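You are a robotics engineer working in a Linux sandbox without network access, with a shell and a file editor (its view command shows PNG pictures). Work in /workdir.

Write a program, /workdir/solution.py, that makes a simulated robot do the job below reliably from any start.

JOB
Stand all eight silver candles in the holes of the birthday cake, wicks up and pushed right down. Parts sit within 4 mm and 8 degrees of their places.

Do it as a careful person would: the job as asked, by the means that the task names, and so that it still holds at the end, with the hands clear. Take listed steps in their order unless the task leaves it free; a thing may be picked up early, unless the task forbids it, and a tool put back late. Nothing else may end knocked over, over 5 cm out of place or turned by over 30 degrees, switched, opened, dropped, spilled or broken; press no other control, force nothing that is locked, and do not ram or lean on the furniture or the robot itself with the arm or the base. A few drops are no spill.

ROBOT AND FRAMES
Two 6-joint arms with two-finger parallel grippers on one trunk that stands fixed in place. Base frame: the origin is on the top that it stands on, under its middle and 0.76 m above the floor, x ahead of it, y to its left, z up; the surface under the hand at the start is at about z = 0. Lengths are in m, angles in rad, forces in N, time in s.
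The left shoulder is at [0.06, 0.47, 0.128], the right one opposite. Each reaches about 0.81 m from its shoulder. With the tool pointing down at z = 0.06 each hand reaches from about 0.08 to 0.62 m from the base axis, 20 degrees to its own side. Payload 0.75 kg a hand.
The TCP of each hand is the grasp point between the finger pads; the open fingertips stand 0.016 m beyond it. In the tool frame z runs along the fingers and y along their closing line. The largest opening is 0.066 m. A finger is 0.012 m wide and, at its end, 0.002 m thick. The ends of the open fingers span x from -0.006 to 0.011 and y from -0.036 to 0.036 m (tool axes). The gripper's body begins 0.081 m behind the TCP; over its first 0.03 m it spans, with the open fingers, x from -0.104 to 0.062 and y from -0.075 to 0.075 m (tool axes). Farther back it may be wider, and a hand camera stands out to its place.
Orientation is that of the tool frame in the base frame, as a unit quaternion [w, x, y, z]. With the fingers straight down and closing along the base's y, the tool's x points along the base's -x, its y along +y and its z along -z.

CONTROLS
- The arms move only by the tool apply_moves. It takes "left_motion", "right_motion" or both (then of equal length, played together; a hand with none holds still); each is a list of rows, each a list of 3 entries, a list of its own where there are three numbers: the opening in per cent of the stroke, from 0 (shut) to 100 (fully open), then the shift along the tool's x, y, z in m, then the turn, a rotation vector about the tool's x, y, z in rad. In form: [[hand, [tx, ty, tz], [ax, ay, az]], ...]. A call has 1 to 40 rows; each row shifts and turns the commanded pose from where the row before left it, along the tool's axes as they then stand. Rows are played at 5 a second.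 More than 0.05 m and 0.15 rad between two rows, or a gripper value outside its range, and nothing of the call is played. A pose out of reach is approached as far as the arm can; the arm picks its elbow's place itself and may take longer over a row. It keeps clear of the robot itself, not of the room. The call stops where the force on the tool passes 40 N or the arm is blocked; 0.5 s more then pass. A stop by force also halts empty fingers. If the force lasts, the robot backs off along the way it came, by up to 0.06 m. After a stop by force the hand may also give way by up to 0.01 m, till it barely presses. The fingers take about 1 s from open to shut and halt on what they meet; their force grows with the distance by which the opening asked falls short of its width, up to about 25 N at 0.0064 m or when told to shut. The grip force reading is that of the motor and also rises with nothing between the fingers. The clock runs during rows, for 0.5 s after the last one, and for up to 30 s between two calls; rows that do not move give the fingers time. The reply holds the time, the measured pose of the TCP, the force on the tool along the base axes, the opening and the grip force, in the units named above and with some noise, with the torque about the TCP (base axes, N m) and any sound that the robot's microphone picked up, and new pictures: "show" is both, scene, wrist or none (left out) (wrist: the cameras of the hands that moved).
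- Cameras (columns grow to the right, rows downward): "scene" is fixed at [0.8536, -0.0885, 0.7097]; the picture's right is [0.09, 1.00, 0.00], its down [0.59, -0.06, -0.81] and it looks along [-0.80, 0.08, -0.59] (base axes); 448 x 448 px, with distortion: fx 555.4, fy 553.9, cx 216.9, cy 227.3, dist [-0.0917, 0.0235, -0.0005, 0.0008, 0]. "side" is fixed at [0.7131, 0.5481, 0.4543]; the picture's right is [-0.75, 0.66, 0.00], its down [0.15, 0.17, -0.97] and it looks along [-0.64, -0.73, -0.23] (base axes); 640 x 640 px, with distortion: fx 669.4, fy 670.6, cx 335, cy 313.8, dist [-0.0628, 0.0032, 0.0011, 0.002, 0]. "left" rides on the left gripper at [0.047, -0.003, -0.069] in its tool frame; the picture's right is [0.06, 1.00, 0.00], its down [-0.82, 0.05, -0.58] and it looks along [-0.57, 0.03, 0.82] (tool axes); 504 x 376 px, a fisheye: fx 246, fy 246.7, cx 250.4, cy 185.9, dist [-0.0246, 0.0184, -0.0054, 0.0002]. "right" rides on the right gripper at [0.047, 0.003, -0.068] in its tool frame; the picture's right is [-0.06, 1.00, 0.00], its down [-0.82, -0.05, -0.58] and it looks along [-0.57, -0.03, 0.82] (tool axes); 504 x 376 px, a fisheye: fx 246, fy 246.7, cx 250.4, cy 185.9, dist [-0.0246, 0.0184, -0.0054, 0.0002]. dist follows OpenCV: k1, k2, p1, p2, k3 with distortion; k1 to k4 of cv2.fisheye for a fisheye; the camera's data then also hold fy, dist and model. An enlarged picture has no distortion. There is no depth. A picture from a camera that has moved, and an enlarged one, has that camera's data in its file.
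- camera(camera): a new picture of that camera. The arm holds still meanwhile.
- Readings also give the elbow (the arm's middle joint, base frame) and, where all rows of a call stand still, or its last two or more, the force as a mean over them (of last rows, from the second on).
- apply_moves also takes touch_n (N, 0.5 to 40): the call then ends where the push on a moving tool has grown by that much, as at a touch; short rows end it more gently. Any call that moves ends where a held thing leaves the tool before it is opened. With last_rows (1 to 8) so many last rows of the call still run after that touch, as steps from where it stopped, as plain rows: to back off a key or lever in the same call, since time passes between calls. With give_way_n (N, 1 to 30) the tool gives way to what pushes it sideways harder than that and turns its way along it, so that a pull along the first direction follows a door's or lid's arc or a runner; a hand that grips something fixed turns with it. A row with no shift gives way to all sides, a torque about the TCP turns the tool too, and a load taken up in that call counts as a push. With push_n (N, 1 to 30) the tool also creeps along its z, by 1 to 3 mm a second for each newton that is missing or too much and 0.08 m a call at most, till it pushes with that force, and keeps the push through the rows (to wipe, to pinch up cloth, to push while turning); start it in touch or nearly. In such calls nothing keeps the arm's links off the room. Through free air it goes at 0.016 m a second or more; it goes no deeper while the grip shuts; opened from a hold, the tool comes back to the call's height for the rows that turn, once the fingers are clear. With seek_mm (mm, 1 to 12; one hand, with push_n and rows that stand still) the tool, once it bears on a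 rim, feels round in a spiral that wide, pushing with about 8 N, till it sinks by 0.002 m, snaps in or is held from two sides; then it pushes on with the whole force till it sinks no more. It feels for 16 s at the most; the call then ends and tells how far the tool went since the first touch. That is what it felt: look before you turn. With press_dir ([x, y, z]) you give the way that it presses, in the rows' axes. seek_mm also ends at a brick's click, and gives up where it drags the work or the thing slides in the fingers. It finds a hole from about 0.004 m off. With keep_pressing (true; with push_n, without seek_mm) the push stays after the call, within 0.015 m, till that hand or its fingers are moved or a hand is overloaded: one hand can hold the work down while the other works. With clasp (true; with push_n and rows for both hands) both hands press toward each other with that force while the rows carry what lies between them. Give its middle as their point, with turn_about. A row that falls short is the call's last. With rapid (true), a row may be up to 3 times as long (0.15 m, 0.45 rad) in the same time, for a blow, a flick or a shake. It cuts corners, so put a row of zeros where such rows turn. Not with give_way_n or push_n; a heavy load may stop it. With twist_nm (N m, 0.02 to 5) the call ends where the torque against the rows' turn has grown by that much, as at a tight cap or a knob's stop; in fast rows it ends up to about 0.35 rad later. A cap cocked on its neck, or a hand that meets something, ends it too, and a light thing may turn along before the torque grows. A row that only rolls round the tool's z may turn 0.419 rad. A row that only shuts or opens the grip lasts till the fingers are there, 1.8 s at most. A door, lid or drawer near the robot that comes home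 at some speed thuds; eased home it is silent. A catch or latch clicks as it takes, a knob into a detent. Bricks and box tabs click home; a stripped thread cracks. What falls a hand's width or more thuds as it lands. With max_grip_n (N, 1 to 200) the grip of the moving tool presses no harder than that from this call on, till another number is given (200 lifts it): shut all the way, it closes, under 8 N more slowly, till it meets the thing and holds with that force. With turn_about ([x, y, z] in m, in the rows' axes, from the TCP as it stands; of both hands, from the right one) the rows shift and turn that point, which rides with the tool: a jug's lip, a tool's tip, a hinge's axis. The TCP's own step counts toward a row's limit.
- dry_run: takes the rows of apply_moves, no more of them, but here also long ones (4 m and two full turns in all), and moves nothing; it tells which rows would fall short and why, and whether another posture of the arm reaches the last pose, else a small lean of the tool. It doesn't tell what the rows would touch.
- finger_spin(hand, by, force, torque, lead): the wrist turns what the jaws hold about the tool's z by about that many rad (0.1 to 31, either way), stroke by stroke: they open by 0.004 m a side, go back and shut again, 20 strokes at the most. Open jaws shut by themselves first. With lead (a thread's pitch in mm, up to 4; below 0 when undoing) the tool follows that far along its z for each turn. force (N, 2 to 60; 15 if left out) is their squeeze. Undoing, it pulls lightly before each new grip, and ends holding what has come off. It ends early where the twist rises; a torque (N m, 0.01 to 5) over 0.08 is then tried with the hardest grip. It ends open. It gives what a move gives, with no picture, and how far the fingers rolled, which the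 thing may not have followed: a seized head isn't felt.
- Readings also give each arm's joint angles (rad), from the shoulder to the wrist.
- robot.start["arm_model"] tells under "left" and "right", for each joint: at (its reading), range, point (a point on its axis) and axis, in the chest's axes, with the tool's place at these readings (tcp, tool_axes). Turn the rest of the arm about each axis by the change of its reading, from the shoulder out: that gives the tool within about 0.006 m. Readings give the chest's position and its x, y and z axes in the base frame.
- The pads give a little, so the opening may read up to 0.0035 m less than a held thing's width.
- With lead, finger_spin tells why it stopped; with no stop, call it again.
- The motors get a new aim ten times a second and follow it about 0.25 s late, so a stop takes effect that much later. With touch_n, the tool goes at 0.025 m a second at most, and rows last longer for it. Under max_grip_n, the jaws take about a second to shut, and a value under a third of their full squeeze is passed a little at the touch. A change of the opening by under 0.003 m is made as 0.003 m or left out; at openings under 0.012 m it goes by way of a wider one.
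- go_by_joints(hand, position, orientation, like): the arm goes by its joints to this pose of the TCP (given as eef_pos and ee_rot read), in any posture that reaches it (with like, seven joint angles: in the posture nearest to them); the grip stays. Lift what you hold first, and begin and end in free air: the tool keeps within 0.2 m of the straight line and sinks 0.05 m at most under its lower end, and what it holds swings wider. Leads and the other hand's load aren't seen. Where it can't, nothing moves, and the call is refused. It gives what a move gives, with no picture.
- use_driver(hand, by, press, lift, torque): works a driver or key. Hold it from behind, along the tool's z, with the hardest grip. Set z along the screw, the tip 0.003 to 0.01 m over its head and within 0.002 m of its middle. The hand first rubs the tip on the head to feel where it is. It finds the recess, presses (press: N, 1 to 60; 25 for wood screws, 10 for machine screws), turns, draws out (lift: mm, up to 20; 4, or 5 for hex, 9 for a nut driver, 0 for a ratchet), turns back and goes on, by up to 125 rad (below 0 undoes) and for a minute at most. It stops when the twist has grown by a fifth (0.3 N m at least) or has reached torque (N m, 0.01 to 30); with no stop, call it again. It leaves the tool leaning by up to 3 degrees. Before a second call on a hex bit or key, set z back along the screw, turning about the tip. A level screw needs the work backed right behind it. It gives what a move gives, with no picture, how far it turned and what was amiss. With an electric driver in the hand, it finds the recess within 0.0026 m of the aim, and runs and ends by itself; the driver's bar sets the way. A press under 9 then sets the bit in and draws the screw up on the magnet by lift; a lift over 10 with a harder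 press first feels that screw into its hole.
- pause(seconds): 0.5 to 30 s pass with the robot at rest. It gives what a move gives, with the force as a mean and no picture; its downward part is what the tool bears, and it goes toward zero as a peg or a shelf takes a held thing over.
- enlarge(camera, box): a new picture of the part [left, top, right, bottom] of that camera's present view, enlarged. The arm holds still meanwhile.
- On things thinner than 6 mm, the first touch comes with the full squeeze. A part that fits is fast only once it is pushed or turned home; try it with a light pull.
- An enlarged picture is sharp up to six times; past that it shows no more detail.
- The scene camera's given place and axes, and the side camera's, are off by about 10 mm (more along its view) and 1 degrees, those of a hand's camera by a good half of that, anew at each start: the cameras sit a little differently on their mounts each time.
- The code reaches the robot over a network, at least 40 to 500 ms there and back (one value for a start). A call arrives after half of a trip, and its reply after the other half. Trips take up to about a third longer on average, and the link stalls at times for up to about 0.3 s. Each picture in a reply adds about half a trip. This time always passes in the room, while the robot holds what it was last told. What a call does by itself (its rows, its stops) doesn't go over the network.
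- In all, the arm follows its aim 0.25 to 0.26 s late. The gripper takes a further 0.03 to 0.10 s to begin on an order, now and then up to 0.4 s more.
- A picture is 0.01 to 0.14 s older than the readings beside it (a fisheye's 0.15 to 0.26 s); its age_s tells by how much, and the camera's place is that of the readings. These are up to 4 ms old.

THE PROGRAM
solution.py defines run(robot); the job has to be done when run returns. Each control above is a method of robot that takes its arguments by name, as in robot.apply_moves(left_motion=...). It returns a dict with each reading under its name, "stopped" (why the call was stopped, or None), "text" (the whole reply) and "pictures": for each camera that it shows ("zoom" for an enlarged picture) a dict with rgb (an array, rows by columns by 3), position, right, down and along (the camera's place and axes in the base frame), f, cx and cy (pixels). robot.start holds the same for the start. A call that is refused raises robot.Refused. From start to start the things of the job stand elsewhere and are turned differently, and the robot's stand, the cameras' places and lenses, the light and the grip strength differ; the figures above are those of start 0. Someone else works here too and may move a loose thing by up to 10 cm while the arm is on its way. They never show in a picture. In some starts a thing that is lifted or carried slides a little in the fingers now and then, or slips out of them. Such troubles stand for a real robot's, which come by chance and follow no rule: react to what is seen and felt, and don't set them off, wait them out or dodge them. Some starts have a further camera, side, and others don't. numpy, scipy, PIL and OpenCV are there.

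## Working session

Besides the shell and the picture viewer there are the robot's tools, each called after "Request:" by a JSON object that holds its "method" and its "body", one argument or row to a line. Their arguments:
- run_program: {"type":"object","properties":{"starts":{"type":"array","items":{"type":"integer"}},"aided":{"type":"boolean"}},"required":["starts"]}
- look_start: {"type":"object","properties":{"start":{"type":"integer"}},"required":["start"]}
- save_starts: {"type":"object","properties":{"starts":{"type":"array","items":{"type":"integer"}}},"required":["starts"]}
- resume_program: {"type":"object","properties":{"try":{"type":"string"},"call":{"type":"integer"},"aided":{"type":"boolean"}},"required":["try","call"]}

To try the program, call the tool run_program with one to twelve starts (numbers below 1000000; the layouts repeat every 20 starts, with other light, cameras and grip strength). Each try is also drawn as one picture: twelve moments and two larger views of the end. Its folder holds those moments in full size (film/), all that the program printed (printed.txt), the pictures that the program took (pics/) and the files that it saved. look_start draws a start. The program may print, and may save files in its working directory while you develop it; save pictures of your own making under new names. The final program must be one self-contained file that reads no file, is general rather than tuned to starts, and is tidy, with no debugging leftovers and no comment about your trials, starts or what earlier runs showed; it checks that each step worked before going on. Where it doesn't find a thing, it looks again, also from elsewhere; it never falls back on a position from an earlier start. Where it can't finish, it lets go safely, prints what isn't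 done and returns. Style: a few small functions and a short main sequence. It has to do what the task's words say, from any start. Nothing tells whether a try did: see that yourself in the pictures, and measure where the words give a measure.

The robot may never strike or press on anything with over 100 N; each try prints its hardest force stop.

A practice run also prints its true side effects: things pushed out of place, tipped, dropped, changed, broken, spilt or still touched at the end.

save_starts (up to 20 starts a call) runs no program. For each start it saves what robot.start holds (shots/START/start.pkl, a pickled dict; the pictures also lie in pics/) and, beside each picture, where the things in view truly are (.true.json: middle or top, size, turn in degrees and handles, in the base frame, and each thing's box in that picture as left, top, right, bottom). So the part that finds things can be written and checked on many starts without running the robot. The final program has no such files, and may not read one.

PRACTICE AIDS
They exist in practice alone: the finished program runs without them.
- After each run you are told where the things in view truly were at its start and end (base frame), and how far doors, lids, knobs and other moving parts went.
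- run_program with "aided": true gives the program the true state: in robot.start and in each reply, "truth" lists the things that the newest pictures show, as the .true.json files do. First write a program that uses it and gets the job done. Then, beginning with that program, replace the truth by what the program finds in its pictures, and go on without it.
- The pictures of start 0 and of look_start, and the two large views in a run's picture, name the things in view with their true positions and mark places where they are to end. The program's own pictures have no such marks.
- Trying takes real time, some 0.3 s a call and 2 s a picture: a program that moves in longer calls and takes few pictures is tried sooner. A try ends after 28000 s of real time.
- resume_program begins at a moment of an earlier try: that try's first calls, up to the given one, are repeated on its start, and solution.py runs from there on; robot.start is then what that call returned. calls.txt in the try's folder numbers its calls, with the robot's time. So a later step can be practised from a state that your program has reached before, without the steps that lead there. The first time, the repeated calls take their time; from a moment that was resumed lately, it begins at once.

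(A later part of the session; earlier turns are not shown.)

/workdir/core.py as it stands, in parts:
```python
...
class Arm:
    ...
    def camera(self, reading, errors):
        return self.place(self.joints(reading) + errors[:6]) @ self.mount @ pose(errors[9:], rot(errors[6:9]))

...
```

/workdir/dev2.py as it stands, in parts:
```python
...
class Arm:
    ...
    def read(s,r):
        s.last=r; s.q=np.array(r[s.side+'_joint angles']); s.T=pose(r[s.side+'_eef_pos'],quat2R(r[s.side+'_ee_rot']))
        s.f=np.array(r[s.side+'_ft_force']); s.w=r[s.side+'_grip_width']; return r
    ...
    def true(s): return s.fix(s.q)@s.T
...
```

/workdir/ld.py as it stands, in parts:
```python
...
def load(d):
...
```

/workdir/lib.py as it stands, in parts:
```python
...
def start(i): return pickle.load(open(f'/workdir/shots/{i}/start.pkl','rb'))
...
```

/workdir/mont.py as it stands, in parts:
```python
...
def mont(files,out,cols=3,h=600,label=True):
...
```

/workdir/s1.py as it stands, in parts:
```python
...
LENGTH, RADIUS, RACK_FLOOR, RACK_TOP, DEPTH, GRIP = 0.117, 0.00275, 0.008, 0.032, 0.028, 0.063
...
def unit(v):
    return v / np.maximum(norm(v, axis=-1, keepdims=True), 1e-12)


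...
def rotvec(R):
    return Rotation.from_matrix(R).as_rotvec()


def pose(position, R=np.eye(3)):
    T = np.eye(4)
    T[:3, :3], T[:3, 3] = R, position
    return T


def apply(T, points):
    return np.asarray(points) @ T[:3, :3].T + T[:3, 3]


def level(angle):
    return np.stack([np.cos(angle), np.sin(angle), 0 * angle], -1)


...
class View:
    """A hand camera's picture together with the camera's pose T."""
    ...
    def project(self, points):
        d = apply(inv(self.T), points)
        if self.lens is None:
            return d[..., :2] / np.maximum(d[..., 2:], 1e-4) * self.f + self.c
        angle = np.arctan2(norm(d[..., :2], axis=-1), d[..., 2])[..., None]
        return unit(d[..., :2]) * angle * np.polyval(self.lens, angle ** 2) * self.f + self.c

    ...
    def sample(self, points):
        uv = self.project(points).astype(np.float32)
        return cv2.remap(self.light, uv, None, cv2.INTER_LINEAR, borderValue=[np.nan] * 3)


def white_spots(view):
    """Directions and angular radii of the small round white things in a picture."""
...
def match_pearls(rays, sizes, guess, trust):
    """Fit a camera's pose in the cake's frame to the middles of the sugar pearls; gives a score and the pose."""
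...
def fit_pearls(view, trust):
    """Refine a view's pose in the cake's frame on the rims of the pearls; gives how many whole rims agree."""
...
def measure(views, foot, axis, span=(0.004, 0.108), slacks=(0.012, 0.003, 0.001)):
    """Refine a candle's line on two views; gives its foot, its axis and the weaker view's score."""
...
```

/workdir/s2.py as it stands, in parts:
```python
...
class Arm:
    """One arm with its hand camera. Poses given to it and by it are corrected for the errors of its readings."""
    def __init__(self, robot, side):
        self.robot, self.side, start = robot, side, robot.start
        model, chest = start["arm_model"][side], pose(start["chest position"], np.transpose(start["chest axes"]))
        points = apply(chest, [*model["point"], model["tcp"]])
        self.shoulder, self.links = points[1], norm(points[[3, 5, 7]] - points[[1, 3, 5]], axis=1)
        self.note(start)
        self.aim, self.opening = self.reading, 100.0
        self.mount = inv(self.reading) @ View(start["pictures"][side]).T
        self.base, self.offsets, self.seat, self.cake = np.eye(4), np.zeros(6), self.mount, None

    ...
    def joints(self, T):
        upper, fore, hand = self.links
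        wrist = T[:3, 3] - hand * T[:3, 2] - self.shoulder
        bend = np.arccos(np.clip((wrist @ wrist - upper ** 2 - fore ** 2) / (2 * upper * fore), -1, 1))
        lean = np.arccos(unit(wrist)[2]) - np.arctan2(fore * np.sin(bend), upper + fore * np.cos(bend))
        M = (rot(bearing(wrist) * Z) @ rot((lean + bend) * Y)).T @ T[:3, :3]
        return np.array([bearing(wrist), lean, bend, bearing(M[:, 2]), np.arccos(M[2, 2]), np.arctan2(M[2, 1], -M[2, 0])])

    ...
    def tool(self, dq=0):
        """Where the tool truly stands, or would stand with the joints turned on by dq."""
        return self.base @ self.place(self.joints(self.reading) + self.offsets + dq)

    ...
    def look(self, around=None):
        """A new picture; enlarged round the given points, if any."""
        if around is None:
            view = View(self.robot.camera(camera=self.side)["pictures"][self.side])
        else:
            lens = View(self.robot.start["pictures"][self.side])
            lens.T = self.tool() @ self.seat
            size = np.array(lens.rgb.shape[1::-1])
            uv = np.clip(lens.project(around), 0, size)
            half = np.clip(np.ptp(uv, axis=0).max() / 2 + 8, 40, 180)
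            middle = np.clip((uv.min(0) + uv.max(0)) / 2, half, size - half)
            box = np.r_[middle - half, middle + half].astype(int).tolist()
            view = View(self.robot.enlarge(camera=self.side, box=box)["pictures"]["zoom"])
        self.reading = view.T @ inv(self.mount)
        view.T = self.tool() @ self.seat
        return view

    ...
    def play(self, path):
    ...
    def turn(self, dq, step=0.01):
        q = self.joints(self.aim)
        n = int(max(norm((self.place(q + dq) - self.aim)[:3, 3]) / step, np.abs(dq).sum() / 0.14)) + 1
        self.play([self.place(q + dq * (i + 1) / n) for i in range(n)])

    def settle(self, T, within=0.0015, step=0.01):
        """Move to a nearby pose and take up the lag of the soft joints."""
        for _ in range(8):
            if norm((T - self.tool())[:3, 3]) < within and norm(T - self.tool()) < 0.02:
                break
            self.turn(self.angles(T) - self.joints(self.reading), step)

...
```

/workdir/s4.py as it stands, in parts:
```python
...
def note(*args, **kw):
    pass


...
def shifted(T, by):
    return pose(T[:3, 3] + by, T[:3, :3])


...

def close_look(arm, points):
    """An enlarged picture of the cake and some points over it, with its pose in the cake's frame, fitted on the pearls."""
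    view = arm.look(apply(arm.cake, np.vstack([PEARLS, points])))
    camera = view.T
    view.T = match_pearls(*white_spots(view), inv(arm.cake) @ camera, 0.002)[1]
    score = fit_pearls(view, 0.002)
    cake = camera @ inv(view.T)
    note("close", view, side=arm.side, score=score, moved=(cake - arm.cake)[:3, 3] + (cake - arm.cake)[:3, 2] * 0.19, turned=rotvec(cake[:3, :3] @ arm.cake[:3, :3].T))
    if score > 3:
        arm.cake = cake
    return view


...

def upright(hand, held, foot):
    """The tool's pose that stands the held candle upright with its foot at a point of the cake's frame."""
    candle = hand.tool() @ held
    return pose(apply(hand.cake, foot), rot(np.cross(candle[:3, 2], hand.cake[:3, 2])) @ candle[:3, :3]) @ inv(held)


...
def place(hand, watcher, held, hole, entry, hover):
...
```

View /workdir/viz/a.png

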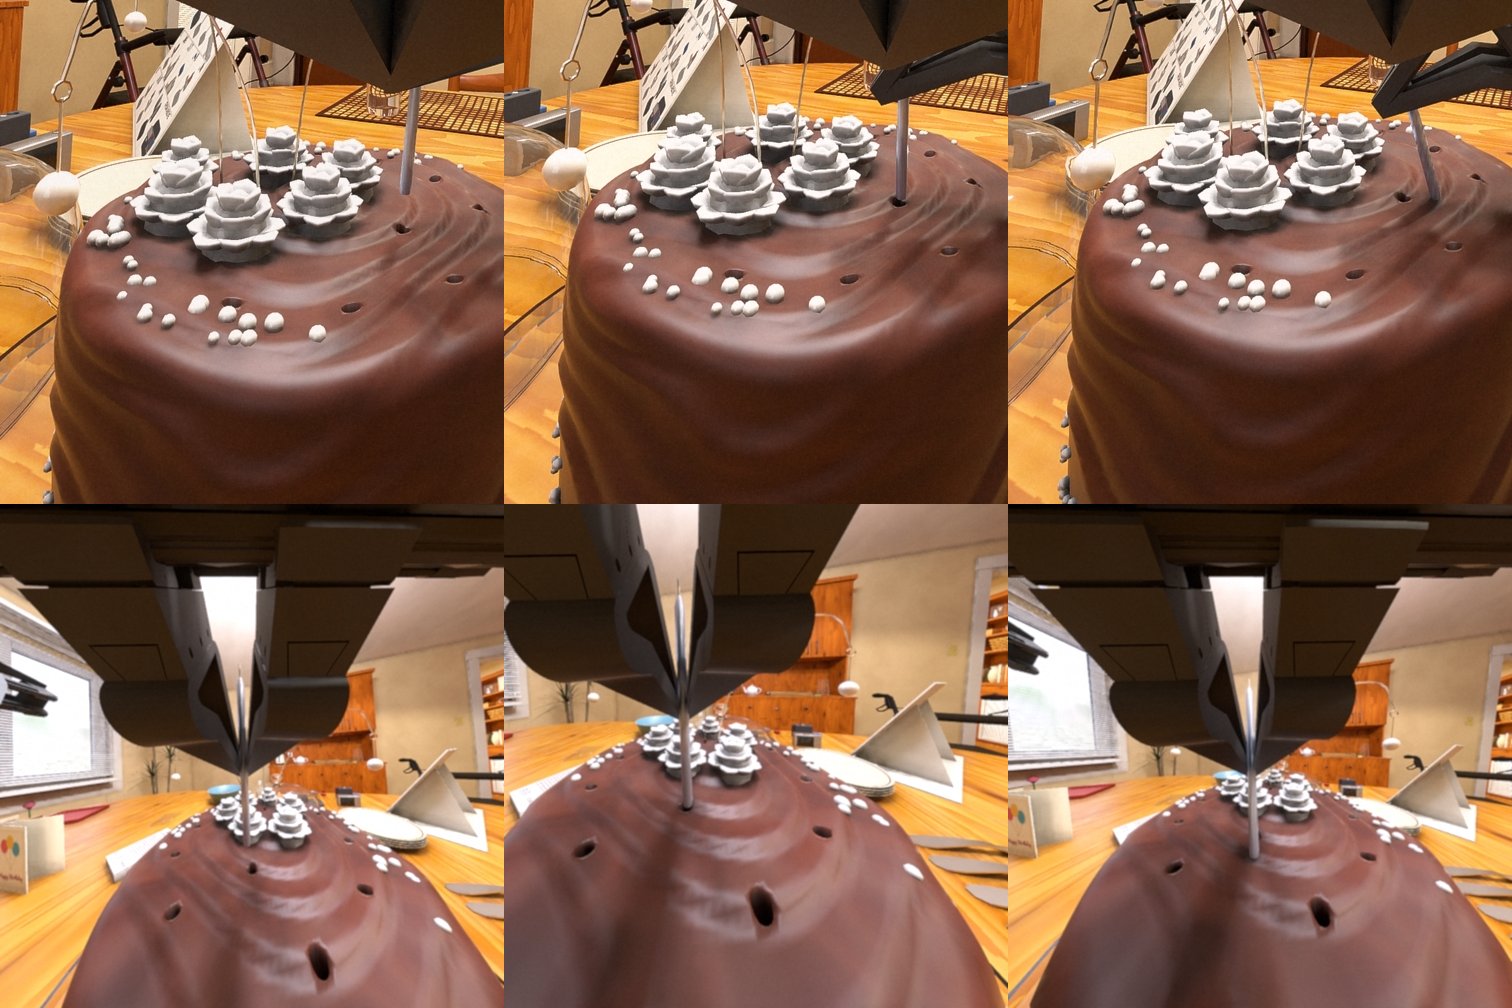

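```bash
cd /workdir && sed -n '62,92p' runs/014_start20/calls.txt | cut -c1-110; cat > t11.py <<'E'
from flow import *; from ld import load; from mont import mont
L=load('014_start20'); V=[v[0] for t,v,k in L if t=='close']; h=HOLES[4]; ims=[]
for v in V[0::2]+V[1::2]:
    e=unit(h-v.T[:3,3]); s=unit(np.cross(e,Z)); u=np.cross(s,e); g=np.mgrid[-200:100,-150:150]*0.0001
    im=(np.nan_to_num(v.sample(h-g[0][...,None]*u+g[1][...,None]*s))**2*255*1.6).clip(0,255).astype(np.uint8)[...,::-1].copy()
    c=0.00275*level(np.linspace(0,6.28,24))
    for p in c: cv2.circle(im,(int(150+p@s*1e4),int(200-p@u*1e4)),1,(255,255,0),-1)
    ims.append(im)
mont(ims,'viz/a.png',3,400)
E
python3 t11.py
```

```text
62 113.3 s pause
63 113.6 s camera
64 120.1 s apply_moves
65 121.3 s pause
66 121.6 s camera
67 129.7 s apply_moves
68 131.5 s apply_moves
69 136.8 s apply_moves
70 138.4 s apply_moves
71 139.7 s pause
72 139.9 s camera
73 141.5 s apply_moves
74 142.7 s pause
75 143.0 s camera
76 145.6 s apply_moves
77 146.6 s apply_moves
78 146.8 s camera
79 148.6 s apply_moves
80 149.6 s apply_moves
81 150.9 s apply_moves
82 152.9 s apply_moves
83 155.5 s apply_moves
84 160.5 s apply_moves
85 162.9 s apply_moves
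86 166.7 s apply_moves
87 167.8 s apply_moves
88 169.6 s pause
89 169.8 s enlarge
90 170.4 s enlarge
91 172.0 s apply_moves
92 173.2 s apply_moves
```

View /workdir/viz/a.png

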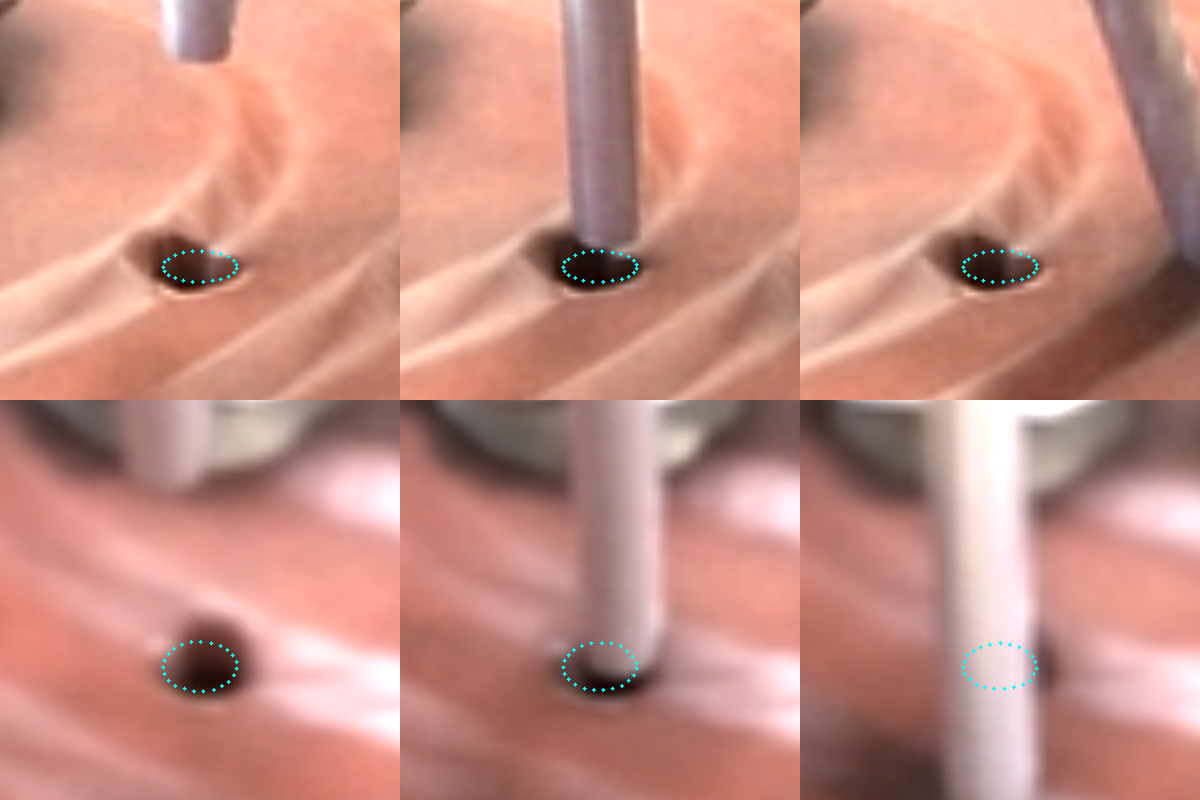

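```bash
cd /workdir
python3 - <<'E'
s=open('/workdir/s2.py').read()
s=s.replace('''        self.mount = inv(self.reading) @ View(start["pictures"][side]).T
''','''        self.lens = View(start["pictures"][side])
        self.mount = inv(self.reading) @ self.lens.T
''').replace('''            lens = View(self.robot.start["pictures"][self.side])
            lens.T = self.tool() @ self.seat
            size = np.array(lens.rgb.shape[1::-1])
            uv = np.clip(lens.project(around), 0, size)
''','''            self.lens.T = self.tool() @ self.seat
            size = np.array(self.lens.rgb.shape[1::-1])
            uv = np.clip(self.lens.project(around), 0, size)
''')
open('/workdir/s2.py','w').write(s)
E
cp flow.py flow_full.py; python3 - <<'E'
s=open('/workdir/flow.py').read()
s=s[:s.index('def run(')]+'''def restore(robot,d,aims=None):
    arms,kw=pickle.load(open(f'/workdir/runs/{d}/state.pkl','rb')); out=[]
    for a in arms:
        A=Arm.__new__(Arm); A.__dict__.update(a); A.robot=robot; A.note(robot.start); A.aim=A.reading; out.append(A)
        A.lens=View(robot.camera(camera=A.side)['pictures'][A.side])
    return out,kw
'''
s=s.replace("if k!='robot'","if k not in('robot','lens')")
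open('/workdir/base.py','w').write(s)
E
cat > flow.py <<'E'
from base import *
def run(robot):
    (hand,watcher),kw=restore(robot,'014_start20')
    held=inv(kw['hover'])@pose(kw['hover'][:3,3]-GRIP*Z)
    foot=lambda T:(T@held)[:3,3]
    hand.play([shifted(hand.aim,0.012*Z)]); q0=hand.joints(hand.aim); rng=np.random.default_rng(0)
    up=hand.joints(shifted(hand.aim,0.01*Z))-q0; D=np.radians(1); W=np.array([0,0,0,1,1,1.]); ALL=np.array([.5,-.7,-.7,1,1,1.]); out={}
    pats={'cart':[up*.5,up,up,up*.5,0*up],
      'kick':[D*ALL*k for k in(1.5,1.5,0)],
      'ramp':[D*ALL*k for k in(2,2,1.5,1,.5,0)],
      'dith':[D*ALL*k for k in(1.2,-.9,.7,-.5,.35,-.2,0)],
      'wkick':[D*W*k for k in(1.2,1.2,0)],
      'wdith':[D*W*k for k in(1,-.8,.6,-.45,.3,-.15,0)],
      'wdith2':[D*W*k for k in(.8,.8,-.6,-.6,.45,.45,-.3,-.3,.15,0)]}
    for name,pat in pats.items():
        C=[];A=[];Q=[]
        for i in range(14):
            d=rng.uniform(-1,1,6)*np.radians([.1,.1,.1,.2,.2,.2])*(W if name[0]=='w' else 1)
            hand.play([hand.place(q0+d+p) for p in pat]); A.append(foot(hand.reading)-foot(hand.aim)); Q.append(hand.joints(hand.reading)-q0-d)
        A=np.array(A)[1:]*1e3; Q=np.degrees(Q)[1:]; out[name]=A
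        print(name,'mean',A.mean(0),'sd',A.std(0),'dsd',np.diff(A,axis=0).std(0)/1.41,'q',Q.mean(0),Q.std(0))
E
```

```text
(no output)
```

Request:
{"method": "resume_program", "body": {
  "try": "014_start20",
  "call": 88,
  "aided": true
}}

```text
start 20: the program ran to its end; ended at 362 s after 101 calls; force stops 0; side effects: candle is still touched; picture: runs/015_start20/film.png
truly, at the start (base frame, m): silver birthday candle middle [0.203, 0.124, 0.072], turned 179.0 degrees; silver birthday candle middle [0.202, 0.082, 0.072], turned 179.0 degrees; silver birthday candle middle [0.202, 0.04, 0.072], turned 179.0 degrees; silver birthday candle middle [0.201, -0.002, 0.072], turned 179.0 degrees; silver birthday candle middle [0.2, -0.044, 0.072], turned 179.0 degrees; silver birthday candle middle [0.199, -0.086, 0.072], turned 179.0 degrees; silver birthday candle middle [0.199, -0.128, 0.072], turned 179.0 degrees; silver birthday candle middle [0.198, -0.17, 0.072], turned 179.0 degrees; pearl cake pick middle [0.496, -0.138, 0.242], turned -90.0 degrees; pearl cake pick middle [0.496, 0.01, 0.237], turned 90.0 degrees; chocolate birthday cake middle [0.47, -0.07, 0.157], turned 0.0 degrees; pearl cake pick middle [0.561, -0.066, 0.252], turned 0.0 degrees; greeting card middle [0.501, 0.52, 0.074], turned -85.0 degrees; black mobile phone middle [0.29, 0.44, 0.005], turned -80.0 degrees; phone side button middle [0.324, 0.408, 0.005], slid to -0.0 (shut 0.0, open 0.001); glass cake stand middle [0.47, -0.07, 0.053], turned 180.0 degrees
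truly, at the end (base frame, m): silver birthday candle middle [0.203, 0.124, 0.072], turned 179.0 degrees; silver birthday candle middle [0.202, 0.082, 0.072], turned 179.0 degrees; silver birthday candle middle [0.202, 0.04, 0.072], turned 179.0 degrees; silver birthday candle middle [0.201, -0.002, 0.072], turned 179.0 degrees; silver birthday candle middle [0.2, -0.044, 0.072], turned 179.0 degrees; silver birthday candle middle [0.199, -0.086, 0.072], turned 179.0 degrees; silver birthday candle middle [0.199, -0.128, 0.072], turned 179.0 degrees; silver birthday candle middle [0.424, -0.069, 0.28], turned 179.0 degrees; pearl cake pick middle [0.496, -0.138, 0.242], turned -90.0 degrees; pearl cake pick middle [0.496, 0.01, 0.237], turned 90.0 degrees; chocolate birthday cake middle [0.47, -0.07, 0.157], turned 0.0 degrees; pearl cake pick middle [0.561, -0.066, 0.252], turned 0.0 degrees; glass cake stand middle [0.47, -0.07, 0.053], turned 180.0 degrees; wooden candle block middle [0.201, -0.023, 0.016], turned -91.0 degrees; lighter safety slide middle [0.285, -0.28, 0.011], slid to -0.0 (shut 0.0, open 0.008); red candle lighter middle [0.305, -0.304, 0.011], turned 20.0 degrees
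truly, parts that move: phone side button slides from 0 (shut) to 1 (open) mm: -0 at the start, -0 to -0 on the way, -0 at the end; lighter trigger slides from 0 (shut) to 7 (open) mm: -0 at the start, -0 to -0 on the way, -0 at the end; camera shutter button slides from 0 (shut) to 2 (open) mm: -0 at the start, -0 to -0 on the way, -0 at the end; camera power button slides from 0 (shut) to 2 (open) mm: -0 at the start, -0 to -0 on the way, -0 at the end; camera battery flap turns from 0 (shut) to 110 (open) degrees: 0 at the start, 0 to 0 on the way, 0 at the end; lighter safety slide slides from 0 (shut) to 8 (open) mm: -0 at the start, -0 to -0 on the way, -0 at the end
cart mean [1.36 0.79 2.16] sd [0.46 0.6  1.02] dsd [0.38 0.55 1.  ] q [-0.04  0.18 -0.55 -0.01  0.17 -0.04] [0.05 0.07 0.27 0.29 0.18 0.35]
kick mean [0.44 2.41 2.43] sd [0.73 0.71 0.9 ] dsd [0.61 0.66 0.86] q [ 0.08  0.21 -0.64  0.04  0.13  0.32] [0.13 0.06 0.16 0.15 0.16 0.25]
ramp mean [0.7  1.88 3.93] sd [0.45 0.48 0.7 ] dsd [0.39 0.44 0.64] q [ 0.06  0.08 -0.66 -0.03  0.16  0.26] [0.07 0.09 0.2  0.25 0.2  0.26]
dith mean [ 1.86  1.51 -1.41] sd [0.58 0.5  1.35] dsd [0.53 0.5  0.93] q [-0.01  0.48 -0.31 -0.35 -0.08  0.26] [0.05 0.06 0.17 0.17 0.18 0.27]
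wkick mean [ 0.67  0.69 -3.36] sd [0.35 0.81 0.51] dsd [0.35 0.95 0.52] q [ 0.04  0.5  -0.18 -0.19  0.26  0.55] [0.02 0.03 0.07 0.14 0.22 0.18]
wdith mean [ 0.61  0.47 -3.72] sd [0.32 0.53 0.52] dsd [0.27 0.6  0.45] q [ 0.06  0.4   0.09 -0.38  0.01  0.37] [0.03 0.05 0.12 0.14 0.11 0.2 ]
wdith2 mean [-0.07  0.37 -3.76] sd [0.5  0.42 0.6 ] dsd [0.46 0.48 0.55] q [ 0.12  0.26  0.33 -0.47 -0.1   0.49] [0.03 0.04 0.09 0.19 0.12 0.23]
```

```bash
cd /workdir && python3 - <<'E'
s=open('/workdir/s4.py').read()
a=s.index('def close_look'); b=s.index('def upright')
s=s[:a]+'''def track_cake(arm, zoom):
    """Correct an arm's idea of the cake's pose on a new picture of the pearls; gives the score."""
    view = arm.look(apply(arm.cake, PEARLS) if zoom else None)
    camera = view.T
    view.T = match_pearls(*white_spots(view), inv(arm.cake) @ camera, 0.002)[1]
    score = fit_pearls(view, 0.002)
    cake = camera @ inv(view.T)
    note("track", view, side=arm.side, score=score, moved=(cake - arm.cake)[:3, 3] + (cake - arm.cake)[:3, 2] * 0.19, turned=rotvec(cake[:3, :3] @ arm.cake[:3, :3].T))
    if score > 3:
        arm.cake = cake
    return score


def inspect(hand, watcher, held, hole):
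    """Measure the held candle with both cameras; gives its pose in the tool's frame."""
    candle, views = inv(hand.cake) @ hand.tool() @ held, []
    for arm in (watcher, hand):
        track_cake(arm, arm is watcher)
        views.append(arm.look(apply(arm.cake, np.vstack([hole - 0.008 * Z, apply(candle, [0 * Z, 0.055 * Z])]))))
        views[-1].T = inv(arm.cake) @ views[-1].T
    candle = inv(hand.cake) @ hand.tool() @ held
    foot, axis, scores = measure(views, candle[:3, 3], candle[:3, 2], (max(0.005, hole[2] + 0.004 - candle[2, 3]), 0.05))
    note("measure", *views, gap=foot - candle[:3, 3], axis=axis, scores=np.array(scores), foot=foot - hole, hole=hole)
    return inv(hand.tool()) @ hand.cake @ pose(foot, rot(np.cross(candle[:3, 2], axis)) @ candle[:3, :3])


'''+s[b:]
open('/workdir/s4.py','w').write(s)
E
cat > flow.py <<'E'
from base import *
def run(robot):
  try:
    (hand,watcher),kw=restore(robot,'014_start20'); hole=HOLES[4]
    held=inv(kw['hover'])@pose(kw['hover'][:3,3]-GRIP*Z)
    held=inspect(hand,watcher,held,hole)
    foot=lambda dq=0:(inv(hand.cake)@hand.tool(dq)@held)[:3,3]-hole
    W=np.radians([0,0,0,1,1,0])
    for off in ((0,-.5),(0.6,-.5),(0,-1.1),(-.6,-.5),(0,0.1)):
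        off=np.array(off)/1e3; print('=== try',off*1e3)
        hand.settle(upright(hand,held,hole+np.r_[off,0.009]),0.0012); robot.pause(seconds=0.5)
        held=inspect(hand,watcher,held,hole); log=[]
        for n in range(40):
            at=foot(); M=np.array([foot(dq)-at for dq in np.eye(6)*1e-4])/1e-4; miss=(at-M[1]*at[2]/M[1,2])[:2]-off; dq=np.zeros(6); log.append(np.r_[miss,at[2]])
            if at[2]>0.0035 and norm(miss)<0.0015: dq[1]=-min(0.002,at[2]-0.002)/M[1,2]; hand.turn(dq)
            elif norm(miss)>0.00035:
                dq[3:5]=np.linalg.solve(M[3:5,:2].T,-miss*0.6); q=hand.joints(hand.aim)+dq
                hand.play([hand.place(q+W*k*[1,1,1,1,-1,1]) for k in(-.6,.45,-.3,.15,0)])
            else: break
        print(n,(np.array(log)*1e3).T.round(1))
        for k in range(6):
            dq=np.zeros(6); dq[1]=-0.002/M[1,2]; hand.turn(dq); print('   down',foot()*1e3)
            if foot()[2]<-0.002: break
        old=hand.cake,watcher.cake
        held=inspect(hand,watcher,held,hole)
        hand.play([shifted(hand.aim,0.008*k*Z) for k in(1,2,3)]); hand.cake,watcher.cake=old
  finally: dump()
E
```

```text
(no output)
```

Request:
{"method": "resume_program", "body": {
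  "try": "014_start20",
  "call": 88,
  "aided": true
}}

```text
start 20: the program ran to its end; ended at 357 s after 170 calls; force stops 0; side effects: candle is still touched; picture: runs/016_start20/film.png
truly, at the start (base frame, m): silver birthday candle middle [0.203, 0.124, 0.072], turned 179.0 degrees; silver birthday candle middle [0.202, 0.082, 0.072], turned 179.0 degrees; silver birthday candle middle [0.202, 0.04, 0.072], turned 179.0 degrees; silver birthday candle middle [0.201, -0.002, 0.072], turned 179.0 degrees; silver birthday candle middle [0.2, -0.044, 0.072], turned 179.0 degrees; silver birthday candle middle [0.199, -0.086, 0.072], turned 179.0 degrees; silver birthday candle middle [0.199, -0.128, 0.072], turned 179.0 degrees; silver birthday candle middle [0.198, -0.17, 0.072], turned 179.0 degrees; pearl cake pick middle [0.496, -0.138, 0.242], turned -90.0 degrees; pearl cake pick middle [0.496, 0.01, 0.237], turned 90.0 degrees; chocolate birthday cake middle [0.47, -0.07, 0.157], turned 0.0 degrees; pearl cake pick middle [0.561, -0.066, 0.252], turned 0.0 degrees; greeting card middle [0.501, 0.52, 0.074], turned -85.0 degrees; black mobile phone middle [0.29, 0.44, 0.005], turned -80.0 degrees; phone side button middle [0.324, 0.408, 0.005], slid to -0.0 (shut 0.0, open 0.001); glass cake stand middle [0.47, -0.07, 0.053], turned 180.0 degrees
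truly, at the end (base frame, m): silver birthday candle middle [0.203, 0.124, 0.072], turned 179.0 degrees; silver birthday candle middle [0.202, 0.082, 0.072], turned 179.0 degrees; silver birthday candle middle [0.202, 0.04, 0.072], turned 179.0 degrees; silver birthday candle middle [0.201, -0.002, 0.072], turned 179.0 degrees; silver birthday candle middle [0.2, -0.044, 0.072], turned 179.0 degrees; silver birthday candle middle [0.199, -0.086, 0.072], turned 179.0 degrees; silver birthday candle middle [0.199, -0.128, 0.072], turned 179.0 degrees; silver birthday candle middle [0.432, -0.068, 0.269], turned -180.0 degrees; pearl cake pick middle [0.494, -0.138, 0.242], turned -91.0 degrees; pearl cake pick middle [0.493, 0.01, 0.236], turned 93.0 degrees; chocolate birthday cake middle [0.47, -0.07, 0.157], turned 0.0 degrees; pearl cake pick middle [0.561, -0.068, 0.252], turned -3.0 degrees; glass cake stand middle [0.47, -0.07, 0.053], turned 180.0 degrees; wooden candle block middle [0.201, -0.023, 0.016], turned -91.0 degrees; lighter safety slide middle [0.285, -0.28, 0.011], slid to -0.0 (shut 0.0, open 0.008); red candle lighter middle [0.305, -0.304, 0.011], turned 20.0 degrees
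truly, parts that move: phone side button slides from 0 (shut) to 1 (open) mm: -0 at the start, -0 to -0 on the way, -0 at the end; lighter safety slide slides from 0 (shut) to 8 (open) mm: -0 at the start, -0 to -0 on the way, -0 at the end
 0.6 ] foot=[-0.2 -2.8  9. ]
15 [[ 0.4  0.4  0.4  0.6  0.2  0.5  0.5 -0.6 -0.6 -0.1  0.5  0.7 -0.3 -0.8 -0.2 -0.1]
 [-0.7 -0.3 -0.4 -0.4 -0.6 -0.2 -1.9 -0.1  0.2  0.6 -0.1 -0.   0.5 -0.4 -0.5  0.3]
 [ 9.   8.6  8.5  8.6  8.3  8.5  6.   5.6  5.6  5.1  2.6  1.1 -0.2 -1.  -0.8 -1. ]]
   down [ 0.43 -0.12 -0.33]
   down [ 0.81 -0.44 -2.2 ]
track side=left score=18.03 moved=[0.1 0.1 0.2] turned=[-0. -0. -0.]
track side=right score=13.79 moved=[-0.1  0.2  0.1] turned=[-0.1  -0.08 -0.14]
measure gap=[-0.1  0.1 -0. ] axis=[ 0.86  0.92 57.28] scores=[0.68 0.59] foot=[ 1.  -1.  -2.1]
=== try [-0.6 -0.5]
track side=left score=17.75 moved=[0.2 0.1 0.3] turned=[-0.01  0.01 -0.  ]
track side=right score=14.58 moved=[ 0.2 -0.1 -0.1] turned=[-0.01  0.01 -0.02]
measure gap=[-0.   0.2  0. ] axis=[ 0.08 -0.44 57.29] scores=[0.67 0.62] foot=[-1.7 -1.1  9.3]
9 [[-0.4 -0.3 -0.6 -0.4 -1.6 -0.1  1.   0.2 -0.7 -0.2]
 [ 0.5  1.2  1.1  1.   0.7  0.4  0.5  1.4  0.5  0.1]
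 [ 9.3  9.6  9.6 10.   8.7 10.2 10.5  7.6  4.9  1.3]]
   down [-0.25 -0.49  1.55]
   down [-0.7  -0.14  0.08]
   down [-0.74  0.35 -2.3 ]
track side=left score=17.65 moved=[-0.   0.1  0. ] turned=[0.   0.01 0.01]
track side=right score=14.07 moved=[-0.   0.1  0.2] turned=[-0.04  0.01 -0.14]
measure gap=[-0.8 -0.1  0. ] axis=[ 0.81  0.94 57.28] scores=[0.69 0.57] foot=[-1.6 -0.2 -2.3]
=== try [0.  0.1]
track side=left score=17.78 moved=[-0.  0.  0.] turned=[0.01 0.   0.  ]
track side=right score=14.66 moved=[-0.1  0.   0.1] turned=[-0.   -0.01 -0.  ]
measure gap=[-0.3 -0.2 -0. ] axis=[ 0.14  0.25 57.3 ] scores=[0.69 0.6 ] foot=[ 0.3 -1.4 10.1]
37 [[ 1.   1.   1.1  0.8  0.8  1.1  1.6 -0.1  0.8 -0.9  0.4  0.5 -0.4  0.7 -0.8  1.4 -0.4 -0.2  0.8  0.2 -0.1 -0.6  0.6 -0.5 -0.4  0.4  0.7  0.1  0.3 -0.1 -0.2 -0.5  0.4  1.1 -0.2 -0.   0.1  0.1]
 [-0.3  0.6  0.6  0.5  0.7  0.6  0.2 -1.3 -0.6 -0.8 -0.8  0.4 -0.4 -0.   0.3  0.9  0.5 -0.6  1.5  0.4 -0.7 -0.2 -0.2  0.3 -0.3  1.5 -0.3  0.7 -0.9  1.2 -0.3 -0.6  1.1  0.5 -0.7  0.8 -0.4 -0.1]
 [10.1 10.2 10.2  9.5  9.7 10.1  9.9  6.8  7.1  2.8  1.5  1.7  0.8  1.6  0.5  2.4  0.6  0.2  1.3  0.1 -0.3 -0.7  0.3 -0.6 -0.2  1.1  0.5  0.2 -1.1 -1.  -1.9 -2.1 -0.8 -0.7 -2.1 -1.8 -2.1 -2. ]]
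   down [ 0.83  0.84 -1.21]
   down [ 0.58  1.23 -2.99]
track side=left score=17.86 moved=[ 0.  -0.1 -0.1] turned=[-0.01 -0.04  0.01]
track side=right score=13.44 moved=[ 0.   0.  -0.1] turned=[-0.02 -0.02 -0.06]
measure gap=[-0.6 -0.3  0. ] axis=[ 2.07  0.92 57.25] scores=[0.68 0.58] foot=[-0.2  0.3 -3.3]
```

```bash
cd /workdir && cat runs/016_start20/printed.txt | cut -c1-200
```

```text
track side=left score=17.85 moved=[0.4 0.2 1.7] turned=[ 0.01  0.01 -0.  ]
track side=right score=16.48 moved=[ 0.1 -0.1  1.3] turned=[-0.    0.1   0.03]
measure gap=[0.2 0.  0. ] axis=[-2.82 -2.   57.19] scores=[0.69 0.61] foot=[-0.3  2.8 19.5]
=== try [ 0.  -0.5]
track side=left score=17.69 moved=[-0.1  0.1 -0. ] turned=[0.   0.01 0.  ]
track side=right score=16.8 moved=[-0.2 -0.  -0. ] turned=[-0.03  0.   -0.05]
measure gap=[-0.  -0.1  0. ] axis=[ 0.11  0.41 57.29] scores=[0.67 0.55] foot=[-0.  -0.5  9.6]
9 [[ 0.7  1.3  0.7  1.4  1.3  1.1  0.4  0.4 -0.1  0. ]
 [ 1.1  1.5  0.3  0.4  0.1  0.3 -0.6 -0.   0.5  0.1]
 [ 9.6  8.9  7.1  7.4  4.8  2.1  1.1  0.9  0.7  0.6]]
   down [ 0.31 -0.37  0.6 ]
   down [ 1.1  -0.05  0.07]
   down [ 1.4   0.5  -1.43]
   down [ 0.22  1.52 -2.49]
track side=left score=18.19 moved=[-0.3 -0.3 -2.9] turned=[-0.01 -0.   -0.02]
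track side=right score=15.81 moved=[-0.1  0.2 -2.4] turned=[-0.05  0.01 -0.05]
measure gap=[-4.7 -0.5  0.1] axis=[ 4.96  1.64 57.06] scores=[0.67 0.56] foot=[-4.9  0.9 -0.4]
=== try [ 0.6 -0.5]
track side=left score=17.81 moved=[-0.2 -0.2 -0.1] turned=[ 0.01  0.01 -0.01]
track side=right score=15.29 moved=[0.4 0.3 0.1] turned=[-0.01  0.02 -0.04]
measure gap=[-1.3 -1.6  0. ] axis=[ 1.01  1.5  57.27] scores=[0.69 0.57] foot=[-2.3 -2.7  8.6]
19 [[-2.3 -1.5  0.6  0.4  0.2  0.4  0.4 -0.4 -0.2 -1.3  0.1  0.1  0.5  0.4  0.2  0.7  0.  -0.5 -0.4  0.1]
 [-1.2  0.5 -0.3 -0.4 -0.2 -0.2 -0.4 -1.3 -1.1 -1.4  0.2  1.1  0.   1.2  1.7 -1.3 -0.4  0.   0.2 -0.1]
 [ 8.6 10.1 11.9 11.7 11.6 11.9 11.8 10.7  9.6  7.   7.3  6.8  5.2  4.   2.4 -1.4 -1.5 -1.6 -1.6 -1.4]]
   down [ 0.8  -0.11 -1.67]
   down [ 0.83 -0.04 -2.25]
track side=left score=17.74 moved=[-0.  -0.  -0.6] turned=[-0.01  0.    0.  ]
track side=right score=13.16 moved=[-0.2 -0.  -1.2] turned=[-0.   -0.01 -0.02]
measure gap=[-2.2 -0.5  0. ] axis=[ 1.9   3.01 57.18] scores=[0.68 0.58] foot=[-1.  -0.6 -1.9]
=== try [ 0.  -1.1]
track side=left score=17.8 moved=[-0.1 -0.  -0. ] turned=[-0.01 -0.01  0.  ]
track side=right score=14.32 moved=[-0.4  0.1  0.1] turned=[-0.02  0.03 -0.03]
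measure gap=[-0.5 -0.7 -0. ] axis=[ 0.44  0.57 57.29] scores=[0.69 0.6 ] foot=[-0.2 -2.8  9. ]
15 [[ 0.4  0.4  0.4  0.6  0.2  0.5  0.5 -0.6 -0.6 -0.1  0.5  0.7 -0.3 -0.8 -0.2 -0.1]
 [-0.7 -0.3 -0.4 -0.4 -0.6 -0.2 -1.9 -0.1  0.2  0.6 -0.1 -0.   0.5 -0.4 -0.5  0.3]
 [ 9.   8.6  8.5  8.6  8.3  8.5  6.   5.6  5.6  5.1  2.6  1.1 -0.2 -1.  -0.8 -1. ]]
   down [ 0.43 -0.12 -0.33]
   down [ 0.81 -0.44 -2.2 ]
track side=left score=18.03 moved=[0.1 0.1 0.2] turned=[-0. -0. -0.]
track side=right score=13.79 moved=[-0.1  0.2  0.1] turned=[-0.1  -0.08 -0.14]
measure gap=[-0.1  0.1 -0. ] axis=[ 0.86  0.92 57.28] scores=[0.68 0.59] foot=[ 1.  -1.  -2.1]
=== try [-0.6 -0.5]
track side=left score=17.75 moved=[0.2 0.1 0.3] turned=[-0.01  0.01 -0.  ]
track side=right score=14.58 moved=[ 0.2 -0.1 -0.1] turned=[-0.01  0.01 -0.02]
measure gap=[-0.   0.2  0. ] axis=[ 0.08 -0.44 57.29] scores=[0.67 0.62] foot=[-1.7 -1.1  9.3]
9 [[-0.4 -0.3 -0.6 -0.4 -1.6 -0.1  1.   0.2 -0.7 -0.2]
 [ 0.5  1.2  1.1  1.   0.7  0.4  0.5  1.4  0.5  0.1]
 [ 9.3  9.6  9.6 10.   8.7 10.2 10.5  7.6  4.9  1.3]]
   down [-0.25 -0.49  1.55]
   down [-0.7  -0.14  0.08]
   down [-0.74  0.35 -2.3 ]
track side=left score=17.65 moved=[-0.   0.1  0. ] turned=[0.   0.01 0.01]
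track side=right score=14.07 moved=[-0.   0.1  0.2] turned=[-0.04  0.01 -0.14]
measure gap=[-0.8 -0.1  0. ] axis=[ 0.81  0.94 57.28] scores=[0.69 0.57] foot=[-1.6 -0.2 -2.3]
=== try [0.  0.1]
track side=left score=17.78 moved=[-0.  0.  0.] turned=[0.01 0.   0.  ]
track side=right score=14.66 moved=[-0.1  0.   0.1] turned=[-0.   -0.01 -0.  ]
measure gap=[-0.3 -0.2 -0. ] axis=[ 0.14  0.25 57.3 ] scores=[0.69 0.6 ] foot=[ 0.3 -1.4 10.1]
37 [[ 1.   1.   1.1  0.8  0.8  1.1  1.6 -0.1  0.8 -0.9  0.4  0.5 -0.4  0.7 -0.8  1.4 -0.4 -0.2  0.8  0.2 -0.1 -0.6  0.6 -0.5 -0.4  0.4  0.7  0.1  0.3 -0.1 -0.2 -0.5  0.4  1.1 -0.2 -0.   0.1  0.1]
 [-0.3  0.6  0.6  0.5  0.7  0.6  0.2 -1.3 -0.6 -0.8 -0.8  0.4 -0.4 -0.   0.3  0.9  0.5 -0.6  1.5  0.4 -0.7 -0.2 -0.2  0.3 -0.3  1.5 -0.3  0.7 -0.9  1.2 -0.3 -0.6  1.1  0.5 -0.7  0.8 -0.4 -0.1]
 [10.1 10.2 10.2  9.5  9.7 10.1  9.9  6.8  7.1  2.8  1.5  1.7  0.8  1.6  0.5  2.4  0.6  0.2  1.3  0.1 -0.3 -0.7  0.3 -0.6 -0.2  1.1  0.5  0.2 -1.1 -1.  -1.9 -2.1 -0.8 -0.7 -2.1 -1.8 -2.1 -2. ]]
   down [ 0.83  0.84 -1.21]
   down [ 0.58  1.23 -2.99]
track side=left score=17.86 moved=[ 0.  -0.1 -0.1] turned=[-0.01 -0.04  0.01]
track side=right score=13.44 moved=[ 0.   0.  -0.1] turned=[-0.02 -0.02 -0.06]
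measure gap=[-0.6 -0.3  0. ] axis=[ 2.07  0.92 57.25] scores=[0.68 0.58] foot=[-0.2  0.3 -3.3]
```

```bash
cd /workdir && cat > t11.py <<'E'
from base import *; from ld import load; from mont import mont; import sys
L=load(sys.argv[1]); M=[(v,k) for t,v,k in L if t=='measure']; ims=[]
M=[M[i] for i in eval(sys.argv[2])]
for j in (0,1):
  for V,k in M:
    v=V[j]; h=k['hole']
    e=unit(h-v.T[:3,3]); s=unit(np.cross(e,Z)); u=np.cross(s,e); g=np.mgrid[-140:70,-90:90]*0.0001
    im=(np.nan_to_num(v.sample(h-g[0][...,None]*u+g[1][...,None]*s))**2*255*1.5).clip(0,255).astype(np.uint8)[...,::-1].copy()
    c=0.00275*level(np.linspace(0,6.28,16))
    for p in c: cv2.circle(im,(int(90+p@s*1e4),int(140-p@u*1e4)),1,(255,255,0),-1)
    for p in c+k['foot']: x=unit(h+p-v.T[:3,3]); x=x*norm(h-v.T[:3,3])/(x@e); cv2.circle(im,(int(90+x@s*1e4),int(140-x@u*1e4)),1,(0,255,0),-1)
    ims.append(im)
mont(ims,'viz/a.png',len(M),min(300,int(1500/len(M)*21/18)))
E
python3 t11.py 016_start20 "(1,2,3,4,6,8,9,10)"
```

```text
(no output)
```

View /workdir/viz/a.png

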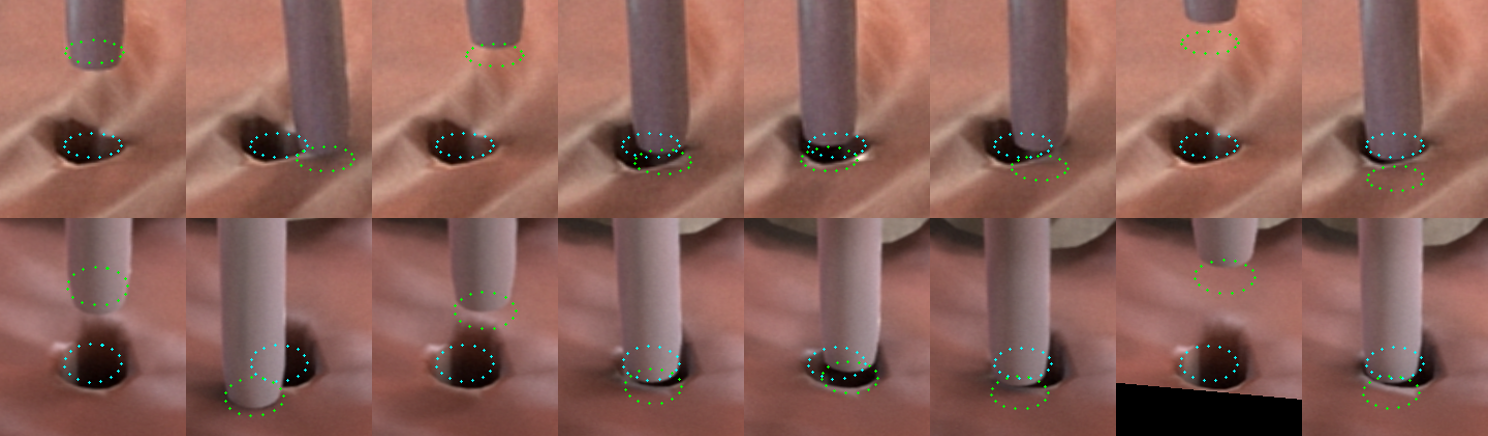

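```bash
cd /workdir
cat > t12.py <<'E'
from base import *; from ld import load; from mont import mont; import sys
L=load(sys.argv[1]); ims=[]; last=None
for t,V,k in L:
    if t=='track' and k['side']=='right': last=V[0]
    if t=='measure':
        v=last; f=k['foot']+k['hole']; a=k['axis']; s=unit(np.cross(f-v.T[:3,3],a)); g=np.mgrid[135:-15:-0.2,-10:10:0.2]*0.001
        im=(np.nan_to_num(v.sample(f+g[0][...,None]*a+g[1][...,None]*s))**2*255).clip(0,255).astype(np.uint8)[...,::-1].copy()
        for z in (0,117,127): cv2.line(im,(0,int((135-z)*5)),(15,int((135-z)*5)),(0,255,0),1)
        ims.append(im)
mont(ims,'viz/a.png',len(ims),750)
E
python3 t12.py 016_start20
```

```text
(no output)
```

View /workdir/viz/a.png

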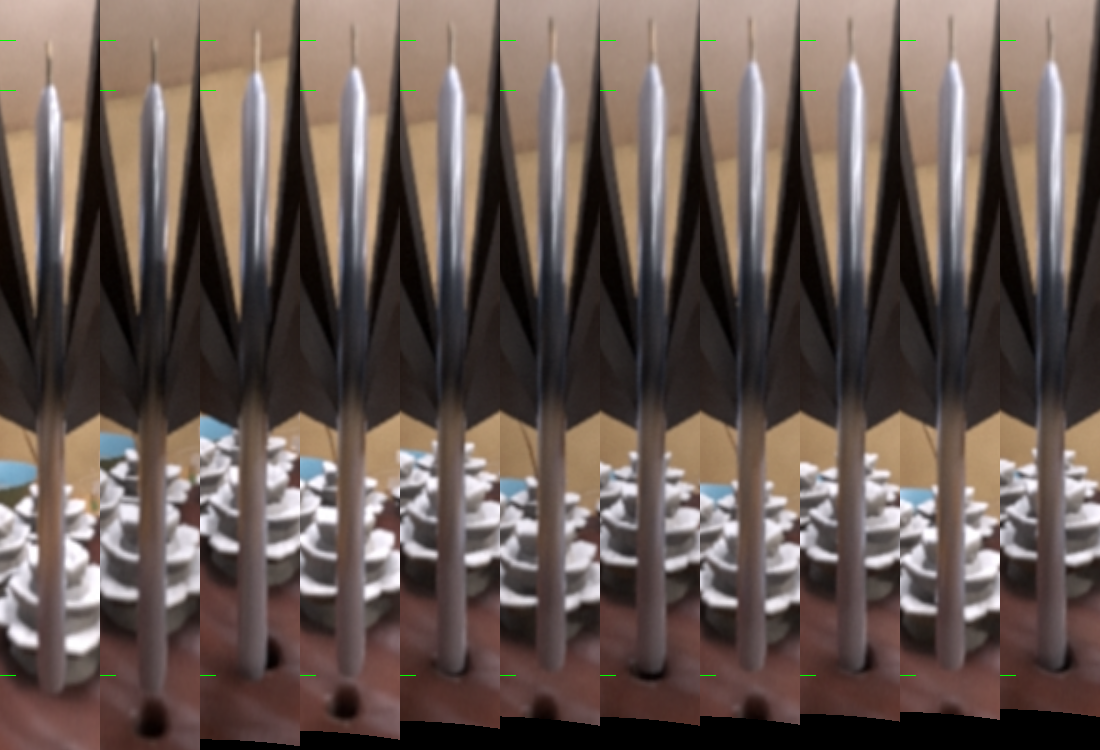

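```bash
cd /workdir && ls start0/pics shots/0/pics; python3 -c "
import json
for c in ('scene','right'):
    d=json.load(open('shots/0/pics/000_%s.true.json'%c)); print(d.keys(),[k for k in d if k!='things' and print(d[k])])
    print({k for t in d['things'] for k in t},[t['name'] for t in d['things']])
"
```

```text
shots/0/pics:
000_left.json
000_left.png
000_left.true.json
000_right.json
000_right.png
000_right.true.json
000_scene.json
000_scene.png
000_scene.true.json
000_side.json
000_side.png
000_side.true.json

start0/pics:
000_left.json
000_left.png
000_right.json
000_right.png
000_scene.json
000_scene.png
000_side.json
000_side.png
0.0
dict_keys(['time_s', 'things']) []
{'axis', 'handles', 'now', 'moves', 'foot_top_z', 'shut_open', 'name', 'tilt', 'box', 'size', 'centre', 'yaw'} ['silver birthday candle', 'silver birthday candle', 'silver birthday candle', 'silver birthday candle', 'silver birthday candle', 'silver birthday candle', 'silver birthday candle', 'silver birthday candle', 'pearl cake pick', 'pearl cake pick', 'chocolate birthday cake', 'pearl cake pick', 'glass cake stand', 'lighter safety slide', 'lighter trigger', 'red candle lighter']
0.0
dict_keys(['time_s', 'things']) []
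{'axis', 'handles', 'now', 'moves', 'foot_top_z', 'shut_open', 'name', 'tilt', 'box', 'size', 'centre', 'yaw'} ['silver birthday candle', 'silver birthday candle', 'silver birthday candle', 'silver birthday candle', 'silver birthday candle', 'silver birthday candle', 'silver birthday candle', 'silver birthday candle', 'pearl cake pick', 'pearl cake pick', 'chocolate birthday cake', 'pearl cake pick', 'glass cake stand', 'lighter safety slide', 'lighter trigger', 'red candle lighter']
```

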